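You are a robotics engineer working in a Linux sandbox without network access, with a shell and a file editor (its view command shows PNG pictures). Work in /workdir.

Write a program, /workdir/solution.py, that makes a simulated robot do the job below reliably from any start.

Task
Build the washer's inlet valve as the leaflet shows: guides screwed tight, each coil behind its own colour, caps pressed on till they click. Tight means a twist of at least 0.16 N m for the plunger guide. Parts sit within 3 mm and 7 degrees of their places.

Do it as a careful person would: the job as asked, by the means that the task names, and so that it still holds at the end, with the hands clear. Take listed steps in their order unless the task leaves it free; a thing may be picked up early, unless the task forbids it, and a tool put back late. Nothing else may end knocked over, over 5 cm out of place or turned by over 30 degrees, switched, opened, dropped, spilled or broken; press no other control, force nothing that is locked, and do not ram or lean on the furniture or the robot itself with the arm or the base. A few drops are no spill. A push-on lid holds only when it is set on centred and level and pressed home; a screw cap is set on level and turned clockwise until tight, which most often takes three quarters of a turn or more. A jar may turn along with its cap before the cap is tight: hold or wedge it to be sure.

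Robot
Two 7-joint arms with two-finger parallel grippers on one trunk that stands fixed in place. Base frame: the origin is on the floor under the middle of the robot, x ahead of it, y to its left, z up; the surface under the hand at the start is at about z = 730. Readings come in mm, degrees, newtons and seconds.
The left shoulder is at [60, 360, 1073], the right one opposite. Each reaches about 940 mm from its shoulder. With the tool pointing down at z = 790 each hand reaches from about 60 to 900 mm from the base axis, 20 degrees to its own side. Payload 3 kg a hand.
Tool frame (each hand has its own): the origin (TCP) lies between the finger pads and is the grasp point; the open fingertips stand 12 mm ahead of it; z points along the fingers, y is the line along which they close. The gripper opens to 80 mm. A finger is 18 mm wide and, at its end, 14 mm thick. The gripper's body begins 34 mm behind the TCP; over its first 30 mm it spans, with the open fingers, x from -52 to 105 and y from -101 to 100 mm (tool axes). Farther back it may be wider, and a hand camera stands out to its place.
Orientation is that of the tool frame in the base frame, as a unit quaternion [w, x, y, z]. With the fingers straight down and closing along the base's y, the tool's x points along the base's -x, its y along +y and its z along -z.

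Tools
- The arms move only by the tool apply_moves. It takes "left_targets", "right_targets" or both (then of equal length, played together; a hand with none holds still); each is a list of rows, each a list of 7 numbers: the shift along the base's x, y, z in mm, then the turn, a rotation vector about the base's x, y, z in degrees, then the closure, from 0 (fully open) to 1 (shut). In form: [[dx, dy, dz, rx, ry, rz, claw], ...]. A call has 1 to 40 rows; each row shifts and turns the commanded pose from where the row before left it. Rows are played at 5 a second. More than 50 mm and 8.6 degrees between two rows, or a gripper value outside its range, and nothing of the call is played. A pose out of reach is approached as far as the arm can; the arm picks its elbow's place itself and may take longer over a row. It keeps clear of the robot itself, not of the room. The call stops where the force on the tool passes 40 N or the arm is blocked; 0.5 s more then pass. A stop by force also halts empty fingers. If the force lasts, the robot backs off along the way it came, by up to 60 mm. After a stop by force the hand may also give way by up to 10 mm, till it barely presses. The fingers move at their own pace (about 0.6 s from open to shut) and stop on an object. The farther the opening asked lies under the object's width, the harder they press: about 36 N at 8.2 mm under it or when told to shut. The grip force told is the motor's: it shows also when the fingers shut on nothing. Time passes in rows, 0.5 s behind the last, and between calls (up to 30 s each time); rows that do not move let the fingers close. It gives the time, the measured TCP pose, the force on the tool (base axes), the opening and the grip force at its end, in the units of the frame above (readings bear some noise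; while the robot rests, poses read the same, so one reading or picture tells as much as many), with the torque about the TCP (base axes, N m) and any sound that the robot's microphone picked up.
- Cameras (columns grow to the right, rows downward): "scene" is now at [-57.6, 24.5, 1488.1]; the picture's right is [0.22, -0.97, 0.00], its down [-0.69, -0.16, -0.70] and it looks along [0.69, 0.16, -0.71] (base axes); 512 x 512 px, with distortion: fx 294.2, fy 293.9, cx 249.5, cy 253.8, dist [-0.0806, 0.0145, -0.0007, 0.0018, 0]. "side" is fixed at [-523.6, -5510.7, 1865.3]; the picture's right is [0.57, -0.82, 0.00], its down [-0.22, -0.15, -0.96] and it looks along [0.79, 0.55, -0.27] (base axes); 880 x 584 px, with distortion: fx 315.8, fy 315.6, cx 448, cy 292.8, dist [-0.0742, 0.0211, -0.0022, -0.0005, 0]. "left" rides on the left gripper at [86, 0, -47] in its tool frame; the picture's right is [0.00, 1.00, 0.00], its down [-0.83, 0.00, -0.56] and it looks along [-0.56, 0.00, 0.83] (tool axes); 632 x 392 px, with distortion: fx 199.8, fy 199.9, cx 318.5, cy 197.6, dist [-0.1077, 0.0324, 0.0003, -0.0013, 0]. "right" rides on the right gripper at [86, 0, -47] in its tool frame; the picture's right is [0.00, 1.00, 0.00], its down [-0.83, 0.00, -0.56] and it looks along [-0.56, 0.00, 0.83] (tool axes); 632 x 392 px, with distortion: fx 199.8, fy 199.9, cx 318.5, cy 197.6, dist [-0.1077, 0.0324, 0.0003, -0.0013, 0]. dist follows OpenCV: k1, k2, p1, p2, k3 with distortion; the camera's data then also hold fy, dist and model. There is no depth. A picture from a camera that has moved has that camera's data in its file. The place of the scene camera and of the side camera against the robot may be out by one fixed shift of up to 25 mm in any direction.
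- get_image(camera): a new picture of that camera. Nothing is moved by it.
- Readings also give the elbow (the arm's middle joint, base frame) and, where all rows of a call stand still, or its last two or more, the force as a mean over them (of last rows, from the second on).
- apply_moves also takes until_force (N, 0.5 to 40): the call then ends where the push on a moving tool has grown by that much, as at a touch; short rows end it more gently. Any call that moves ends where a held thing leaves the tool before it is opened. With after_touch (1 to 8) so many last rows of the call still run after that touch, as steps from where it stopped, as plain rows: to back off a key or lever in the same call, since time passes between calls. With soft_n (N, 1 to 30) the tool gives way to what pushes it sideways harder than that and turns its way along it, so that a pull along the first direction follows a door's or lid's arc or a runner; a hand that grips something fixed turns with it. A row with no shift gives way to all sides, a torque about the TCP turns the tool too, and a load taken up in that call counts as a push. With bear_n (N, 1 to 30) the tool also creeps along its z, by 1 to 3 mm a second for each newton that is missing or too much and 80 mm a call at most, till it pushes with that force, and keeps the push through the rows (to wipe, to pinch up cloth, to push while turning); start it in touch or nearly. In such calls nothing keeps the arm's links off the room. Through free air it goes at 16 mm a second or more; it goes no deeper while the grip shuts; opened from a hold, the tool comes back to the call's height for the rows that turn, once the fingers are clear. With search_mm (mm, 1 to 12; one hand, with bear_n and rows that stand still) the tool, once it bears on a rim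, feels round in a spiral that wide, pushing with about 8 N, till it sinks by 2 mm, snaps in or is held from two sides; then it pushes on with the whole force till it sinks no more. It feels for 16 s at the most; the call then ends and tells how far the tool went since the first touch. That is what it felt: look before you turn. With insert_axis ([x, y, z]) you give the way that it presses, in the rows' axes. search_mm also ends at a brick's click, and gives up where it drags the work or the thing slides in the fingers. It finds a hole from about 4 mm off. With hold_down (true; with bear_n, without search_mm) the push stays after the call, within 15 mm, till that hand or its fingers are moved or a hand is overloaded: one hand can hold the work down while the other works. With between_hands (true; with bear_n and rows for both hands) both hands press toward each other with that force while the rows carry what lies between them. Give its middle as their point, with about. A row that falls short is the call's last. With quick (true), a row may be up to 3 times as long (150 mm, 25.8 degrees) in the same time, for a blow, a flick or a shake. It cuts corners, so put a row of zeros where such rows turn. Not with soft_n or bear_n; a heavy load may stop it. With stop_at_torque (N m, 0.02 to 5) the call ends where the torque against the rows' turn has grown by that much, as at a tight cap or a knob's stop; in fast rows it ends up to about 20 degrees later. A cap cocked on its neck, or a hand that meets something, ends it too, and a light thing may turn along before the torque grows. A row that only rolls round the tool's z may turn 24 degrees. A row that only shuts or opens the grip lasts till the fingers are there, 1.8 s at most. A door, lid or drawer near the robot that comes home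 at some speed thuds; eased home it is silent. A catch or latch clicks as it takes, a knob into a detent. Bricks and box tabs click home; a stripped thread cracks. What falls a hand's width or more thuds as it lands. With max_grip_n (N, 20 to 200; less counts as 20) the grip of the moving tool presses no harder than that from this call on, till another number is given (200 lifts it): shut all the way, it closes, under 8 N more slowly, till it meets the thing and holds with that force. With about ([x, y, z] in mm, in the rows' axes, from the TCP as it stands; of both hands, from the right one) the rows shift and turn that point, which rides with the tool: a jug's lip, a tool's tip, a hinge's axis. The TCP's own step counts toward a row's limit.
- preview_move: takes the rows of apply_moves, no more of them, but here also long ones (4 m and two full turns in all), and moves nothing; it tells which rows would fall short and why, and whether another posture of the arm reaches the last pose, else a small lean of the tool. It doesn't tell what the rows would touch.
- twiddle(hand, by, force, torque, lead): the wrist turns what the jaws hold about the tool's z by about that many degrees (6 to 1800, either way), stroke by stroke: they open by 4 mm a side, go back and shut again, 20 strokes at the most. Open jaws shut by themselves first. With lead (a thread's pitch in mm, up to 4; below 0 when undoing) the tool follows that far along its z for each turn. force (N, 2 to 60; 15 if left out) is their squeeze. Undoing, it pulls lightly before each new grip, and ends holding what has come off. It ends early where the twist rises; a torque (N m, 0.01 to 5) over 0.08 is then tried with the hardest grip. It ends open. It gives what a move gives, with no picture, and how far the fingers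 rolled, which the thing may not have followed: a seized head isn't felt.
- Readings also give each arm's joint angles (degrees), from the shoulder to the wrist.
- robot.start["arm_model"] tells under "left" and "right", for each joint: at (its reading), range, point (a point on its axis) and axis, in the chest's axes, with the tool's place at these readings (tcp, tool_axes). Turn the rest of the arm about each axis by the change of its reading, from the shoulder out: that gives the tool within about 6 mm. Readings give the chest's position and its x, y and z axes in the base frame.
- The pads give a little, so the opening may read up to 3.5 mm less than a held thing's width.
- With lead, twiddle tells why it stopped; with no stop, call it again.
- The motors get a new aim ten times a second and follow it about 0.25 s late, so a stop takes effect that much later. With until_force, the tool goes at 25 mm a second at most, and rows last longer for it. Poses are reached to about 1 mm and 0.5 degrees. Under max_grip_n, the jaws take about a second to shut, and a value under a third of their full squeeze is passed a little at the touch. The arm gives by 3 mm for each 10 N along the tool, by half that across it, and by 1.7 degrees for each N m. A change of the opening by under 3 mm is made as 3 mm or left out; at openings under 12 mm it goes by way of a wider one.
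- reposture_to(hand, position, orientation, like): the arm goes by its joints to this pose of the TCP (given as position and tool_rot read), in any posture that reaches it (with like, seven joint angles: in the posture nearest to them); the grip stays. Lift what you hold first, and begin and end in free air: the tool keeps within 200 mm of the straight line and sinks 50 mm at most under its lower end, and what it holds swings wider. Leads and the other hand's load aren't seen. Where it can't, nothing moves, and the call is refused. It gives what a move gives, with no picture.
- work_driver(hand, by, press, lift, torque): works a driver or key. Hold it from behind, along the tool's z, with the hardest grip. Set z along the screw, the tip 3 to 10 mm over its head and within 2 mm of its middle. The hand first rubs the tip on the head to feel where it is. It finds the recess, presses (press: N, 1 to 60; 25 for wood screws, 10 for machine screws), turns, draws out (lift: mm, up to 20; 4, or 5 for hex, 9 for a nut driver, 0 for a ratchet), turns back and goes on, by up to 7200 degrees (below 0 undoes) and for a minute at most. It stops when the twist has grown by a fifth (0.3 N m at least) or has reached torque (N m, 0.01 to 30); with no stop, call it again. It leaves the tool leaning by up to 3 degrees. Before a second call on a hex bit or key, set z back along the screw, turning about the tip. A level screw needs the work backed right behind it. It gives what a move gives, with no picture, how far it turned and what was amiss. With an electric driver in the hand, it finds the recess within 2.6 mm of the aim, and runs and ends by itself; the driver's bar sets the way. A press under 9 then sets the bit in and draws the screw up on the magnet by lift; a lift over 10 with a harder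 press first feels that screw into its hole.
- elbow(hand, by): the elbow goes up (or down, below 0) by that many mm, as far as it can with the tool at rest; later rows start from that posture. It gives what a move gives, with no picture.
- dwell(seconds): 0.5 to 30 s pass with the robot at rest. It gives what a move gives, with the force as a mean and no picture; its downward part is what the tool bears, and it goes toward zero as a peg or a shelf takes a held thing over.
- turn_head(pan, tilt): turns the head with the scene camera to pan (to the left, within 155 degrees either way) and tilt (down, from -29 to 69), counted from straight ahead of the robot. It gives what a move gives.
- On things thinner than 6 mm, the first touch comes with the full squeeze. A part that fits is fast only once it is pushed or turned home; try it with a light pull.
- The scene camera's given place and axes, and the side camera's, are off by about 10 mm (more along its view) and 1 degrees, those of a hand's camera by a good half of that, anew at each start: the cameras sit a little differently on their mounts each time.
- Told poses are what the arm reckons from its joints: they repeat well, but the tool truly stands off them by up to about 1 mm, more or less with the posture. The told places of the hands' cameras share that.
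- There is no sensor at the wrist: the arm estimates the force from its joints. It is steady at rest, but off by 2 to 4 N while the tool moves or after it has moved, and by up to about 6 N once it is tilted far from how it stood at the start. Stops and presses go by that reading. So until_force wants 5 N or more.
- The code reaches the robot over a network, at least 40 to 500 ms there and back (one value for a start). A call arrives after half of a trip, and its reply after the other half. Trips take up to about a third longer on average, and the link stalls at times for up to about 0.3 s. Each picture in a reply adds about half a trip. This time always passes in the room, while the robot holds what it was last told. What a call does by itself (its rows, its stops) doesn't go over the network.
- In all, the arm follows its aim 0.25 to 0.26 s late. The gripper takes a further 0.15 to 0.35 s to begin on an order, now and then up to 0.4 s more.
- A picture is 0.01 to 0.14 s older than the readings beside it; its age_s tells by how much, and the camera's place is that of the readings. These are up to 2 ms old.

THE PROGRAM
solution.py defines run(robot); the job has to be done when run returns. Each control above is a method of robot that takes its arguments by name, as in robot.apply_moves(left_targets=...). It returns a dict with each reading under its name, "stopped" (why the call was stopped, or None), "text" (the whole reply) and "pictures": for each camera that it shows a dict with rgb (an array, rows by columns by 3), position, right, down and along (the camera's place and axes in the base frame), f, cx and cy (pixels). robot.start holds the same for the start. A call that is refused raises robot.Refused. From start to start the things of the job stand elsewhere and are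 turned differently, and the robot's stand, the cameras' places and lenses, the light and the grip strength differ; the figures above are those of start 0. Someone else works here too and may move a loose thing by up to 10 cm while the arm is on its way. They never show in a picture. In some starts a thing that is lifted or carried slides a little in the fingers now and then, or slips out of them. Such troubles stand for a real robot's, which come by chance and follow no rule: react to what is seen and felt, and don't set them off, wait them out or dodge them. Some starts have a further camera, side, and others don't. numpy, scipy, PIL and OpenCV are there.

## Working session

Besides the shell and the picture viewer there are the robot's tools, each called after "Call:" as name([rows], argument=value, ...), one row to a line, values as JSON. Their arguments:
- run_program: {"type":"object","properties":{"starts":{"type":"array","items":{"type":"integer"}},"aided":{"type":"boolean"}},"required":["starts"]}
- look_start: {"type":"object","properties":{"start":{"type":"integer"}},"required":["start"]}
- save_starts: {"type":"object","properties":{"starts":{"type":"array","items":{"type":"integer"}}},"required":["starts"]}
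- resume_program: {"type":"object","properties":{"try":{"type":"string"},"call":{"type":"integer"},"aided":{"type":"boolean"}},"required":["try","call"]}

Start 0 reads:
clock: 0.0
left_position: [591.1, 366.0, 1053.2]
left_tool_rot: [-0.001, 0.0, 1.0, 0.0]
left_force: [0.0, -0.1, 0.1]
left_moment: [0.01, 0.0, 0.0]
left_finger_gap: 80.0
left_gripper_force: 0.1
left_joint angles: [-0.5, -1.7, -0.2, 123.3, 0.0, 58.5, -0.7]
left_elbow: [133.1, 360.9, 1391.0]
right_position: [610.9, -105.5, 1051.6]
right_tool_rot: [0.0, 0.0, 1.0, 0.0]
right_force: [-0.1, 0.1, 0.1]
right_moment: [-0.02, -0.01, 0.0]
right_finger_gap: 80.0
right_gripper_force: 0.1
right_joint angles: [19.6, 11.1, 5.6, 107.2, -1.2, 61.8, 25.6]
right_elbow: [189.9, -305.0, 1367.2]
chest position: [-0.2, 0.0, 1072.8]
chest axes: [[1.0, 0.0, 0.0], [0.0, 1.0, 0.0], [0.0, 0.0, 1.0]]
head pan, tilt: [13.0, 45.3]
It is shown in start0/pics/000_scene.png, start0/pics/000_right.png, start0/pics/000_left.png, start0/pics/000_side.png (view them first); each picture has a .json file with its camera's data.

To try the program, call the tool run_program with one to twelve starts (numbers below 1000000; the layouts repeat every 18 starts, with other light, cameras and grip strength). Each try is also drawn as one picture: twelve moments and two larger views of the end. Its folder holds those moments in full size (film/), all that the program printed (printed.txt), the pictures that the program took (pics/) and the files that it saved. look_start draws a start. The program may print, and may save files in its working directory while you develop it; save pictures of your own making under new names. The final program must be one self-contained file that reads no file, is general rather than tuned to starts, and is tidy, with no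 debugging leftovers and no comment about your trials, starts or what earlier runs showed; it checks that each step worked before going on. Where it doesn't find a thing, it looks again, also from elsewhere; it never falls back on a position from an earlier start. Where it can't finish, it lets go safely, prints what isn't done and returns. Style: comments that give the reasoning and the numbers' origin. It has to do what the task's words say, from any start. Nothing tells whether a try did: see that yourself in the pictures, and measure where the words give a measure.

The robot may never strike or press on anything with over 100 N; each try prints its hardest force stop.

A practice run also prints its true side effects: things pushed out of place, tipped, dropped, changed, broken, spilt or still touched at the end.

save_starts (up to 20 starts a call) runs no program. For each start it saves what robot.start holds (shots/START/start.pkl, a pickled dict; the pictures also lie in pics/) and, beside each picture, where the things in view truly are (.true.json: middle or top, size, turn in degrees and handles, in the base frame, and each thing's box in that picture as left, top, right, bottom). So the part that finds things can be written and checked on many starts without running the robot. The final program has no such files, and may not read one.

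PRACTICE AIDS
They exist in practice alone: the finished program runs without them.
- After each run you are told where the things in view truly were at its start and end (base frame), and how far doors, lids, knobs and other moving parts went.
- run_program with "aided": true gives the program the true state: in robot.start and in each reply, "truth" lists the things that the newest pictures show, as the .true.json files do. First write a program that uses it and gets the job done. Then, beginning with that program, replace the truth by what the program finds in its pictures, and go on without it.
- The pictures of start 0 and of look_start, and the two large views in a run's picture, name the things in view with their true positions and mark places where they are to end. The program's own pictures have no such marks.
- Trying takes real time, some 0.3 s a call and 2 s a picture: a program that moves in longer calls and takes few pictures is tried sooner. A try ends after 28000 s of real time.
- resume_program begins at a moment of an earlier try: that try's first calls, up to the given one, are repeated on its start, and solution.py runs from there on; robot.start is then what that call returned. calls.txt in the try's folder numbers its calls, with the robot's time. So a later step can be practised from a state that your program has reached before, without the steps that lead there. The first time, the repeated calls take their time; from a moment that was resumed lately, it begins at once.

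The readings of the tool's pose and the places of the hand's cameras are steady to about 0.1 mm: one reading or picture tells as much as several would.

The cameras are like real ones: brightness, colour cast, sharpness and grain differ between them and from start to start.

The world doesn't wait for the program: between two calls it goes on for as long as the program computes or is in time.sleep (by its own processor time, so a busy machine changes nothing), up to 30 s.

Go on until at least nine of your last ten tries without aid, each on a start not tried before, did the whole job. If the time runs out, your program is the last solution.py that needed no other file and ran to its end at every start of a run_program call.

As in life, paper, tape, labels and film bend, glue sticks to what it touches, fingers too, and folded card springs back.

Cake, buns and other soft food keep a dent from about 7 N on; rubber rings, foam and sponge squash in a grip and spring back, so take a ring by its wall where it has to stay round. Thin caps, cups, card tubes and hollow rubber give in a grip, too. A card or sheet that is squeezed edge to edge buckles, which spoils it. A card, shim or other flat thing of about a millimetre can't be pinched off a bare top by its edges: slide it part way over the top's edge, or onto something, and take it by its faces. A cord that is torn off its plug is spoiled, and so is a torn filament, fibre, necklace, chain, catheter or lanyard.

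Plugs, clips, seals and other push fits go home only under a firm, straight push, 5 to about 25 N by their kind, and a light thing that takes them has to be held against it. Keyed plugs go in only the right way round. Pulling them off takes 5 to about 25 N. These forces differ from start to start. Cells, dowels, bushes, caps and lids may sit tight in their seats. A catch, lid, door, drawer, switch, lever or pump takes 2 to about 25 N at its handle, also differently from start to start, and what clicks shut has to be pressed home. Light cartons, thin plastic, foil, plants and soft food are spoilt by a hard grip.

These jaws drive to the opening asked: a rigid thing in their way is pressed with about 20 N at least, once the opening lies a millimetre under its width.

```bash
cd /workdir; ls -laR . | head -50; cat start0/pics/*.json; nproc; free -g; python3 -c "import cv2, scipy, numpy; print(cv2.__version__, scipy.__version__, numpy.__version__)"
```

```text
.:
total 16
drwxr-xr-x  4 agent agent 4096 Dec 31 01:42 .
drwxr-xr-x 22 root  root  4096 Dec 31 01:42 ..
drwxr-xr-x  2 agent agent 4096 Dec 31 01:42 pics
drwxr-xr-x  3 agent agent 4096 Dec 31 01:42 start0

./pics:
total 8
drwxr-xr-x 2 agent agent 4096 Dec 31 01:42 .
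drwxr-xr-x 4 agent agent 4096 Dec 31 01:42 ..

./start0:
total 12
drwxr-xr-x 3 agent agent 4096 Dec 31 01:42 .
drwxr-xr-x 4 agent agent 4096 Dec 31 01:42 ..
drwxr-xr-x 2 agent agent 4096 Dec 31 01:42 pics

./start0/pics:
total 1780
drwxr-xr-x 2 agent agent   4096 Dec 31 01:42 .
drwxr-xr-x 3 agent agent   4096 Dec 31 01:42 ..
-rw-r--r-- 1 agent agent    272 Jan  1  1970 000_left.json
-rw-r--r-- 1 agent agent 410830 Jan  1  1970 000_left.png
-rw-r--r-- 1 agent agent    274 Jan  1  1970 000_right.json
-rw-r--r-- 1 agent agent 316820 Jan  1  1970 000_right.png
-rw-r--r-- 1 agent agent    272 Jan  1  1970 000_scene.json
-rw-r--r-- 1 agent agent 363096 Jan  1  1970 000_scene.png
-rw-r--r-- 1 agent agent    279 Jan  1  1970 000_side.json
-rw-r--r-- 1 agent agent 697664 Jan  1  1970 000_side.png
{"position": [504.8, 366.8, 1100.4], "right": [0.0004, 1.0, -0.0006], "down": [0.827, 0.0001, 0.5621], "along": [0.5621, -0.0007, -0.8271], "f": 199.8, "cx": 318.5, "cy": 197.6, "fy": 199.9, "dist": [-0.1077, 0.0324, 0.0003, -0.0013, 0], "model": "radial", "age_s": 0.053}{"position": [524.8, -105.1, 1099.2], "right": [0.0001, 1.0, -0.0004], "down": [0.8269, 0.0002, 0.5625], "along": [0.5625, -0.0004, -0.8269], "f": 199.8, "cx": 318.5, "cy": 197.6, "fy": 199.9, "dist": [-0.1077, 0.0324, 0.0003, -0.0013, 0], "model": "radial", "age_s": 0.026}{"position": [-57.6, 24.5, 1488.1], "right": [0.2245, -0.9745, 0.0], "down": [-0.693, -0.1596, -0.703], "along": [0.6851, 0.1578, -0.7112], "f": 294.2, "cx": 249.5, "cy": 253.8, "fy": 293.9, "dist": [-0.0806, 0.0145, -0.0007, 0.0018, 0], "model": "radial", "age_s": 0.026}{"position": [-523.6, -5510.7, 1865.3], "right": [0.5686, -0.8226, 0.0], "down": [-0.2203, -0.1523, -0.9635], "along": [0.7926, 0.5478, -0.2678], "f": 315.8, "cx": 448.0, "cy": 292.8,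 "fy": 315.6, "dist": [-0.0742, 0.0211, -0.0022, -0.0005, 0], "model": "radial", "age_s": 0.103}2
               total        used        free      shared  buff/cache   available
Mem:               3           0           3           0           0           3
Swap:              0           0           0
4.12.0 1.16.1 2.3.5
```

View /workdir/start0/pics/000_scene.png

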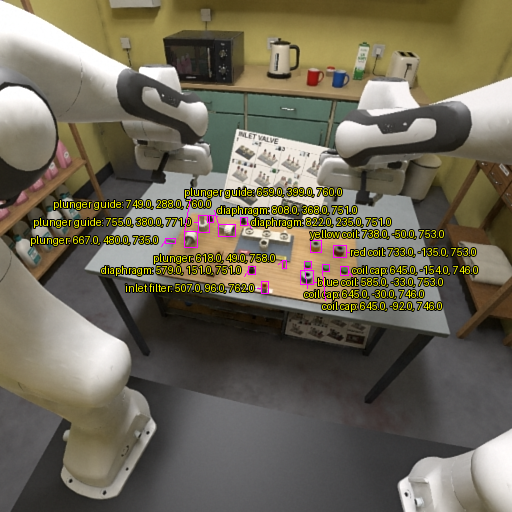

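View /workdir/start0/pics/000_right.png

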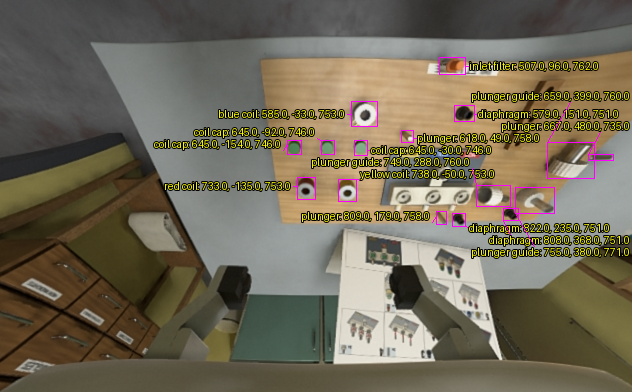

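View /workdir/start0/pics/000_left.png

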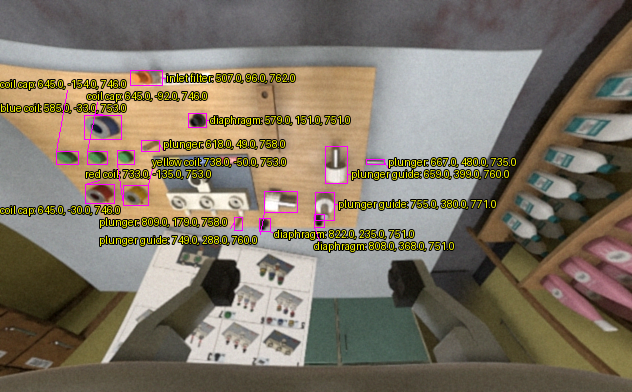

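View /workdir/start0/pics/000_side.png

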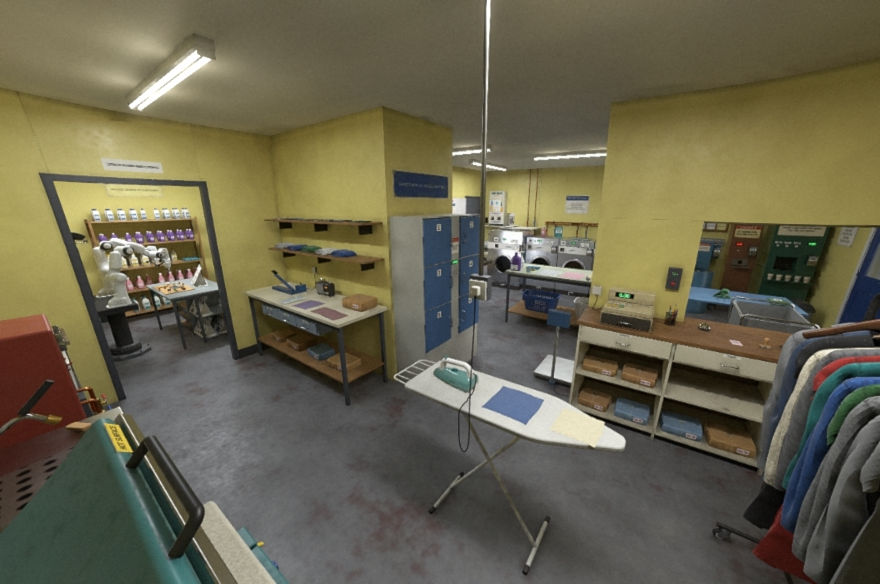

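Call:
save_starts(starts=[0,1,2,3,4,5,6,7,8,9,10,11,12,13,14,15,16,17])

```text
shots/0: start.pkl, pics/000_scene.true.json, pics/000_right.true.json, pics/000_left.true.json, pics/000_side.true.json
shots/1: start.pkl, pics/000_scene.true.json, pics/000_right.true.json, pics/000_left.true.json, pics/000_side.true.json
shots/2: start.pkl, pics/000_scene.true.json, pics/000_right.true.json, pics/000_left.true.json, pics/000_side.true.json
shots/3: start.pkl, pics/000_scene.true.json, pics/000_right.true.json, pics/000_left.true.json, pics/000_side.true.json
shots/4: start.pkl, pics/000_scene.true.json, pics/000_right.true.json, pics/000_left.true.json, pics/000_side.true.json
shots/5: start.pkl, pics/000_scene.true.json, pics/000_right.true.json, pics/000_left.true.json, pics/000_side.true.json
shots/6: start.pkl, pics/000_scene.true.json, pics/000_right.true.json, pics/000_left.true.json, pics/000_side.true.json
shots/7: start.pkl, pics/000_scene.true.json, pics/000_right.true.json, pics/000_left.true.json, pics/000_side.true.json
shots/8: start.pkl, pics/000_scene.true.json, pics/000_right.true.json, pics/000_left.true.json, pics/000_side.true.json
shots/9: start.pkl, pics/000_scene.true.json, pics/000_right.true.json, pics/000_left.true.json, pics/000_side.true.json
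shots/10: start.pkl, pics/000_scene.true.json, pics/000_right.true.json, pics/000_left.true.json, pics/000_side.true.json
shots/11: start.pkl, pics/000_scene.true.json, pics/000_right.true.json, pics/000_left.true.json, pics/000_side.true.json
shots/12: start.pkl, pics/000_scene.true.json, pics/000_right.true.json, pics/000_left.true.json, pics/000_side.true.json
shots/13: start.pkl, pics/000_scene.true.json, pics/000_right.true.json, pics/000_left.true.json, pics/000_side.true.json
shots/14: start.pkl, pics/000_scene.true.json, pics/000_right.true.json, pics/000_left.true.json, pics/000_side.true.json
shots/15: start.pkl, pics/000_scene.true.json, pics/000_right.true.json, pics/000_left.true.json, pics/000_side.true.json
shots/16: start.pkl, pics/000_scene.true.json, pics/000_right.true.json, pics/000_left.true.json, pics/000_side.true.json
shots/17: start.pkl, pics/000_scene.true.json, pics/000_right.true.json, pics/000_left.true.json, pics/000_side.true.json
```

```bash
cd /workdir; ls -R shots/0; cat shots/0/pics/000_scene.true.json; echo; cat shots/0/pics/000_left.true.json; python3 -c "
import pickle
s=pickle.load(open('shots/0/start.pkl','rb'))
for k,v in s.items():
    if k=='pictures':
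        for c,p in v.items():
            print(c,{a:(b if a!='rgb' else b.shape) for a,b in p.items()})
    else: print(k,':',v)
"
```

```text
shots/0:
pics
start.pkl

shots/0/pics:
000_left.json
000_left.png
000_left.true.json
000_right.json
000_right.png
000_right.true.json
000_scene.json
000_scene.png
000_scene.true.json
000_side.json
000_side.png
000_side.true.json
{"time_s": 0.0, "things": [{"name": "diaphragm", "centre": [579.0, 151.0, 751.0], "size": [25.0, 25.0, 22.0], "yaw": -98.0, "tilt": 0, "foot_top_z": [740.0, 762.0], "box": [248, 266, 255, 274]}, {"name": "plunger", "centre": [809.0, 179.0, 758.0], "size": [10.0, 10.0, 36.0], "yaw": 85.0, "tilt": 0, "foot_top_z": [740.0, 776.0]}, {"name": "red coil", "centre": [733.0, -135.0, 753.0], "size": [36.0, 41.0, 26.0], "yaw": -90.0, "tilt": 0, "foot_top_z": [740.0, 766.0], "box": [333, 245, 346, 257]}, {"name": "diaphragm", "centre": [822.0, 235.0, 751.0], "size": [25.0, 25.0, 22.0], "yaw": -23.0, "tilt": 0, "foot_top_z": [740.0, 762.0], "box": [240, 217, 247, 225]}, {"name": "plunger", "centre": [618.0, 49.0, 758.0], "size": [10.0, 10.0, 36.0], "yaw": -148.0, "tilt": 0, "foot_top_z": [740.0, 776.0], "box": [282, 260, 286, 268]}, {"name": "blue coil", "centre": [585.0, -33.0, 753.0], "size": [36.0, 41.0, 26.0], "yaw": -135.0, "tilt": 0, "foot_top_z": [740.0, 766.0], "box": [300, 270, 313, 284]}, {"name": "diaphragm", "centre": [808.0, 368.0, 751.0], "size": [25.0, 25.0, 22.0], "yaw": -174.0, "tilt": 0, "foot_top_z": [740.0, 762.0], "box": [207, 215, 213, 222]}, {"name": "plunger", "centre": [667.0, 480.0, 735.0], "size": [10.0, 10.0, 36.0], "yaw": -1.0, "tilt": 90, "foot_top_z": [728.0, 742.0], "box": [165, 238, 175, 243]}, {"name": "yellow coil", "centre": [738.0, -50.0, 753.0], "size": [36.0, 41.0, 26.0], "yaw":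 -90.0, "tilt": 0, "foot_top_z": [740.0, 766.0], "box": [310, 240, 321, 252]}, {"name": "inlet filter", "centre": [507.0, 96.0, 762.0], "size": [20.0, 20.0, 44.0], "yaw": -33.0, "tilt": 0, "foot_top_z": [740.0, 784.0], "box": [261, 281, 268, 293]}, {"name": "plunger guide", "centre": [749.0, 288.0, 760.0], "size": [40.0, 40.0, 62.0], "yaw": 79.0, "tilt": 90, "foot_top_z": [740.0, 780.0], "box": [218, 224, 235, 236]}, {"name": "coil cap", "centre": [645.0, -30.0, 746.0], "size": [24.0, 24.0, 13.0], "yaw": -90.0, "tilt": 0, "foot_top_z": [740.0, 753.0], "box": [304, 261, 311, 268]}, {"name": "plunger guide", "centre": [755.0, 380.0, 771.0], "size": [40.0, 40.0, 62.0], "yaw": -90.0, "tilt": 0, "foot_top_z": [740.0, 802.0], "box": [198, 215, 209, 232]}, {"name": "coil cap", "centre": [645.0, -92.0, 746.0], "size": [24.0, 24.0, 13.0], "yaw": -90.0, "tilt": 0, "foot_top_z": [740.0, 753.0], "box": [322, 264, 329, 271]}, {"name": "plunger guide", "centre": [659.0, 399.0, 760.0], "size": [40.0, 40.0, 62.0], "yaw": -178.0, "tilt": 90, "foot_top_z": [740.0, 780.0], "box": [184, 231, 197, 247]}, {"name": "coil cap", "centre": [645.0, -154.0, 746.0], "size": [24.0, 24.0, 13.0], "yaw": -90.0, "tilt": 0, "foot_top_z": [740.0, 753.0], "box": [340, 266, 348, 275]}]}
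{"time_s": 0.0, "things": [{"name": "diaphragm", "centre": [579.0, 151.0, 751.0], "size": [25.0, 25.0, 22.0], "yaw": -98.0, "tilt": 0, "foot_top_z": [740.0, 762.0], "box": [188, 113, 206, 127]}, {"name": "plunger", "centre": [809.0, 179.0, 758.0], "size": [10.0, 10.0, 36.0], "yaw": 85.0, "tilt": 0, "foot_top_z": [740.0, 776.0], "box": [234, 217, 242, 230]}, {"name": "red coil", "centre": [733.0, -135.0, 753.0], "size": [36.0, 41.0, 26.0], "yaw": -90.0, "tilt": 0, "foot_top_z": [740.0, 766.0], "box": [85, 184, 114, 203]}, {"name": "diaphragm", "centre": [822.0, 235.0, 751.0], "size": [25.0, 25.0, 22.0], "yaw": -23.0, "tilt": 0, "foot_top_z": [740.0, 762.0], "box": [259, 218, 270, 231]}, {"name": "plunger", "centre": [618.0, 49.0, 758.0], "size": [10.0, 10.0, 36.0], "yaw": -148.0, "tilt": 0, "foot_top_z": [740.0, 776.0], "box": [141, 140, 159, 151]}, {"name": "blue coil", "centre": [585.0, -33.0, 753.0], "size": [36.0, 41.0, 26.0], "yaw": -135.0, "tilt": 0, "foot_top_z": [740.0, 766.0], "box": [84, 115, 121, 139]}, {"name": "diaphragm", "centre": [808.0, 368.0, 751.0], "size": [25.0, 25.0, 22.0], "yaw": -174.0, "tilt": 0, "foot_top_z": [740.0, 762.0], "box": [314, 214, 324, 227]}, {"name": "plunger", "centre": [667.0, 480.0, 735.0], "size": [10.0, 10.0, 36.0], "yaw": -1.0, "tilt": 90, "foot_top_z": [728.0, 742.0], "box": [366, 159, 384, 164]}, {"name": "yellow coil", "centre": [738.0, -50.0, 753.0], "size": [36.0, 41.0, 26.0], "yaw": -90.0, "tilt": 0, "foot_top_z": [740.0, 766.0], "box": [123, 185, 148, 205]}, {"name": "inlet filter", "centre": [507.0, 96.0, 762.0], "size": [20.0, 20.0, 44.0], "yaw": -33.0, "tilt": 0, "foot_top_z": [740.0, 784.0], "box": [130, 70, 162, 85]}, {"name": "plunger guide", "centre": [749.0, 288.0, 760.0], "size": [40.0, 40.0, 62.0], "yaw": 79.0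, "tilt": 90, "foot_top_z": [740.0, 780.0], "box": [264, 191, 297, 212]}, {"name": "coil cap", "centre": [645.0, -30.0, 746.0], "size": [24.0, 24.0, 13.0], "yaw": -90.0, "tilt": 0, "foot_top_z": [740.0, 753.0], "box": [117, 150, 134, 164]}, {"name": "plunger guide", "centre": [755.0, 380.0, 771.0], "size": [40.0, 40.0, 62.0], "yaw": -90.0, "tilt": 0, "foot_top_z": [740.0, 802.0], "box": [315, 192, 334, 220]}, {"name": "coil cap", "centre": [645.0, -92.0, 746.0], "size": [24.0, 24.0, 13.0], "yaw": -90.0, "tilt": 0, "foot_top_z": [740.0, 753.0], "box": [87, 151, 107, 164]}, {"name": "plunger guide", "centre": [659.0, 399.0, 760.0], "size": [40.0, 40.0, 62.0], "yaw": -178.0, "tilt": 90, "foot_top_z": [740.0, 780.0], "box": [325, 146, 347, 183]}, {"name": "coil cap", "centre": [645.0, -154.0, 746.0], "size": [24.0, 24.0, 13.0], "yaw": -90.0, "tilt": 0, "foot_top_z": [740.0, 753.0], "box": [56, 151, 78, 164]}]}stopped : None
text : clock: 0.0
left_position: [591.1, 366.0, 1053.2]
left_tool_rot: [-0.001, 0.0, 1.0, 0.0]
left_force: [0.0, -0.1, 0.1]
left_moment: [0.01, 0.0, 0.0]
left_finger_gap: 80.0
left_gripper_force: 0.1
left_joint angles: [-0.5, -1.7, -0.2, 123.3, 0.0, 58.5, -0.7]
left_elbow: [133.1, 360.9, 1391.0]
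right_position: [610.9, -105.5, 1051.6]
right_tool_rot: [0.0, 0.0, 1.0, 0.0]
right_force: [-0.1, 0.1, 0.1]
right_moment: [-0.02, -0.01, 0.0]
right_finger_gap: 80.0
right_gripper_force: 0.1
right_joint angles: [19.6, 11.1, 5.6, 107.2, -1.2, 61.8, 25.6]
right_elbow: [189.9, -305.0, 1367.2]
chest position: [-0.2, 0.0, 1072.8]
chest axes: [[1.0, 0.0, 0.0], [0.0, 1.0, 0.0], [0.0, 0.0, 1.0]]
head pan, tilt: [13.0, 45.3]
clock : 0.0
left_position : [591.1, 366.0, 1053.2]
left_tool_rot : [-0.001, 0.0, 1.0, 0.0]
left_force : [0.0, -0.1, 0.1]
left_moment : [0.01, 0.0, 0.0]
left_finger_gap : 80.0
left_gripper_force : 0.1
left_joint angles : [-0.5, -1.7, -0.2, 123.3, 0.0, 58.5, -0.7]
left_elbow : [133.1, 360.9, 1391.0]
right_position : [610.9, -105.5, 1051.6]
right_tool_rot : [0.0, 0.0, 1.0, 0.0]
right_force : [-0.1, 0.1, 0.1]
right_moment : [-0.02, -0.01, 0.0]
right_finger_gap : 80.0
right_gripper_force : 0.1
right_joint angles : [19.6, 11.1, 5.6, 107.2, -1.2, 61.8, 25.6]
right_elbow : [189.9, -305.0, 1367.2]
chest position : [-0.2, 0.0, 1072.8]
chest axes : [[1.0, 0.0, 0.0], [0.0, 1.0, 0.0], [0.0, 0.0, 1.0]]
head pan, tilt : [13.0, 45.3]
scene {'position': array([ -57.6,   24.5, 1488.1]), 'right': array([ 0.2245, -0.9745,  0.    ]), 'down': array([-0.693 , -0.1596, -0.703 ]), 'along': array([ 0.6851,  0.1578, -0.7112]), 'f': 294.2, 'cx': 249.5, 'cy': 253.8, 'fy': 293.9, 'dist': array([-0.0806,  0.0145, -0.0007,  0.0018,  0.    ]), 'model': 'radial', 'age_s': 0.026, 'rgb': (512, 512, 3)}
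right {'position': array([ 524.8, -105.1, 1099.2]), 'right': array([ 1.e-04,  1.e+00, -4.e-04]), 'down': array([8.269e-01, 2.000e-04, 5.625e-01]), 'along': array([ 5.625e-01, -4.000e-04, -8.269e-01]), 'f': 199.8, 'cx': 318.5, 'cy': 197.6, 'fy': 199.9, 'dist': array([-0.1077,  0.0324,  0.0003, -0.0013,  0.    ]), 'model': 'radial', 'age_s': 0.026, 'rgb': (392, 632, 3)}
left {'position': array([ 504.8,  366.8, 1100.4]), 'right': array([ 4.e-04,  1.e+00, -6.e-04]), 'down': array([8.270e-01, 1.000e-04, 5.621e-01]), 'along': array([ 5.621e-01, -7.000e-04, -8.271e-01]), 'f': 199.8, 'cx': 318.5, 'cy': 197.6, 'fy': 199.9, 'dist': array([-0.1077,  0.0324,  0.0003, -0.0013,  0.    ]), 'model': 'radial', 'age_s': 0.053, 'rgb': (392, 632, 3)}
side {'position': array([ -523.6, -5510.7,  1865.3]), 'right': array([ 0.5686, -0.8226,  0.    ]), 'down': array([-0.2203, -0.1523, -0.9635]), 'along': array([ 0.7926,  0.5478, -0.2678]), 'f': 315.8, 'cx': 448.0, 'cy': 292.8, 'fy': 315.6, 'dist': array([-0.0742,  0.0211, -0.0022, -0.0005,  0.    ]), 'model': 'radial', 'age_s': 0.103, 'rgb': (584, 880, 3)}
arm_model : {'left': {'at': [-0.48, -1.72, -0.19, 123.31, -0.02, 58.46, -0.67], 'range': [[-164.0, 164.0], [-99.0, 99.0], [-164.0, 164.0], [6.0, 174.0], [-164.0, 164.0], [-33.0, 179.0], [-209.0, 119.0]], 'point': [[60.0, 360.0, 0.0], [60.0, 360.0, 0.0], [50.5, 359.9, 315.9], [133.0, 360.9, 318.3], [503.3, 365.2, 187.4], [503.3, 365.2, 187.4], [591.2, 366.2, 80.3]], 'axis': [[0.0, 0.0, -1.0], [-0.0083, 1.0, 0.0], [0.03, 0.0002, -0.9996], [-0.0117, 0.9999, -0.0001], [-0.8517, -0.0099, 0.5239], [-0.0115, 0.9999, 0.0001], [0.0009, -0.0001, 1.0]], 'slides': [False, False, False, False, False, False, False], 'tcp': [591.1, 366.2, -19.7], 'tool_axes': [[-1.0, 0.0002, 0.0009], [0.0002, 1.0, 0.0001], [-0.0009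, 0.0001, -1.0]]}, 'right': {'at': [19.56, 11.05, 5.58, 107.22, -1.2, 61.81, 25.6], 'range': [[-164.0, 164.0], [-99.0, 99.0], [-164.0, 164.0], [6.0, 174.0], [-164.0, 164.0], [-33.0, 179.0], [-209.0, 119.0]], 'point': [[60.0, -360.0, 0.0], [60.0, -360.0, 0.0], [117.1, -339.7, 310.1], [190.3, -305.2, 294.4], [531.4, -143.6, 185.5], [531.4, -143.6, 185.5], [610.7, -105.6, 78.5]], 'axis': [[0.0, 0.0, 1.0], [-0.3349, 0.9423, 0.0], [0.1807, 0.0642, 0.9814], [-0.4231, 0.9059, 0.0186], [0.7946, 0.3809, -0.4728], [-0.4322, 0.9018, 0.0002], [-0.0004, 0.0, -1.0]], 'slides': [False, False, False, False, False, False, False], 'tcp': [610.7, -105.6, -21.5], 'tool_axes': [[-1.0, -0.0001, 0.0004], [-0.0001, 1.0, 0.0], [-0.0004, 0.0, -1.0]]}}
```

```bash
cd /workdir; python3 -c "
import json,pickle,glob
for i in range(18):
    s=pickle.load(open(f'shots/{i}/start.pkl','rb'))
    print('== start',i,'L',s['left_position'],'R',s['right_position'],'chest',s['chest position'],s['head pan, tilt'],{c:(p['rgb'].shape[:2],p['f']) for c,p in s['pictures'].items()})
    seen={}
    for f in glob.glob(f'shots/{i}/pics/*.true.json'):
        for t in json.load(open(f))['things']:
            seen[(t['name'],tuple(t['centre']))]=t
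    for k in sorted(seen):
        t=seen[k]; print('   ',t['name'],t['centre'],t['size'],'yaw',t['yaw'],'tilt',t['tilt'],t['foot_top_z'], {a:b for a,b in t.items() if a not in ('name','centre','size','yaw','tilt','foot_top_z','box')} or '')
" | head -150
```

```text
== start 0 L [591.1, 366.0, 1053.2] R [610.9, -105.5, 1051.6] chest [-0.2, 0.0, 1072.8] [13.0, 45.3] {'scene': ((512, 512), 294.2), 'right': ((392, 632), 199.8), 'left': ((392, 632), 199.8), 'side': ((584, 880), 315.8)}
    blue coil [585.0, -33.0, 753.0] [36.0, 41.0, 26.0] yaw -135.0 tilt 0 [740.0, 766.0] 
    coil cap [645.0, -154.0, 746.0] [24.0, 24.0, 13.0] yaw -90.0 tilt 0 [740.0, 753.0] 
    coil cap [645.0, -92.0, 746.0] [24.0, 24.0, 13.0] yaw -90.0 tilt 0 [740.0, 753.0] 
    coil cap [645.0, -30.0, 746.0] [24.0, 24.0, 13.0] yaw -90.0 tilt 0 [740.0, 753.0] 
    diaphragm [579.0, 151.0, 751.0] [25.0, 25.0, 22.0] yaw -98.0 tilt 0 [740.0, 762.0] 
    diaphragm [808.0, 368.0, 751.0] [25.0, 25.0, 22.0] yaw -174.0 tilt 0 [740.0, 762.0] 
    diaphragm [822.0, 235.0, 751.0] [25.0, 25.0, 22.0] yaw -23.0 tilt 0 [740.0, 762.0] 
    inlet filter [507.0, 96.0, 762.0] [20.0, 20.0, 44.0] yaw -33.0 tilt 0 [740.0, 784.0] 
    plunger [618.0, 49.0, 758.0] [10.0, 10.0, 36.0] yaw -148.0 tilt 0 [740.0, 776.0] 
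    plunger [667.0, 480.0, 735.0] [10.0, 10.0, 36.0] yaw -1.0 tilt 90 [728.0, 742.0] 
    plunger [809.0, 179.0, 758.0] [10.0, 10.0, 36.0] yaw 85.0 tilt 0 [740.0, 776.0] 
    plunger guide [659.0, 399.0, 760.0] [40.0, 40.0, 62.0] yaw -178.0 tilt 90 [740.0, 780.0] 
    plunger guide [749.0, 288.0, 760.0] [40.0, 40.0, 62.0] yaw 79.0 tilt 90 [740.0, 780.0] 
    plunger guide [755.0, 380.0, 771.0] [40.0, 40.0, 62.0] yaw -90.0 tilt 0 [740.0, 802.0] 
    red coil [733.0, -135.0, 753.0] [36.0, 41.0, 26.0] yaw -90.0 tilt 0 [740.0, 766.0] 
    yellow coil [738.0, -50.0, 753.0] [36.0, 41.0, 26.0] yaw -90.0 tilt 0 [740.0, 766.0] Traceback (most recent call last):
  File "<string>", line 5, in <module>
    print('== start',i,'L',s['left_position'],'R',s['right_position'],'chest',s['chest position'],s['head pan, tilt'],{c:(p['rgb'].shape[:2],p['f']) for c,p in s['pictures'].items()})
                                                                                                  ~^^^^^^^^^^^^^^^^^^
KeyError: 'head pan, tilt'
```

```bash
cd /workdir; mkdir -p tmp; python3 -c "
import cv2,numpy as np
for c in ['left','right']:
    im=cv2.imread(f'shots/0/pics/000_{c}.png')
    cv2.imwrite(f'tmp/{c}0.png',cv2.resize(im,None,fx=2.5,fy=2.5,interpolation=cv2.INTER_CUBIC))
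im=cv2.imread('shots/0/pics/000_scene.png')
cv2.imwrite('tmp/scene0.png',cv2.resize(im[110:330,140:390],None,fx=5,fy=5,interpolation=cv2.INTER_CUBIC))
"
```

```text
(no output)
```

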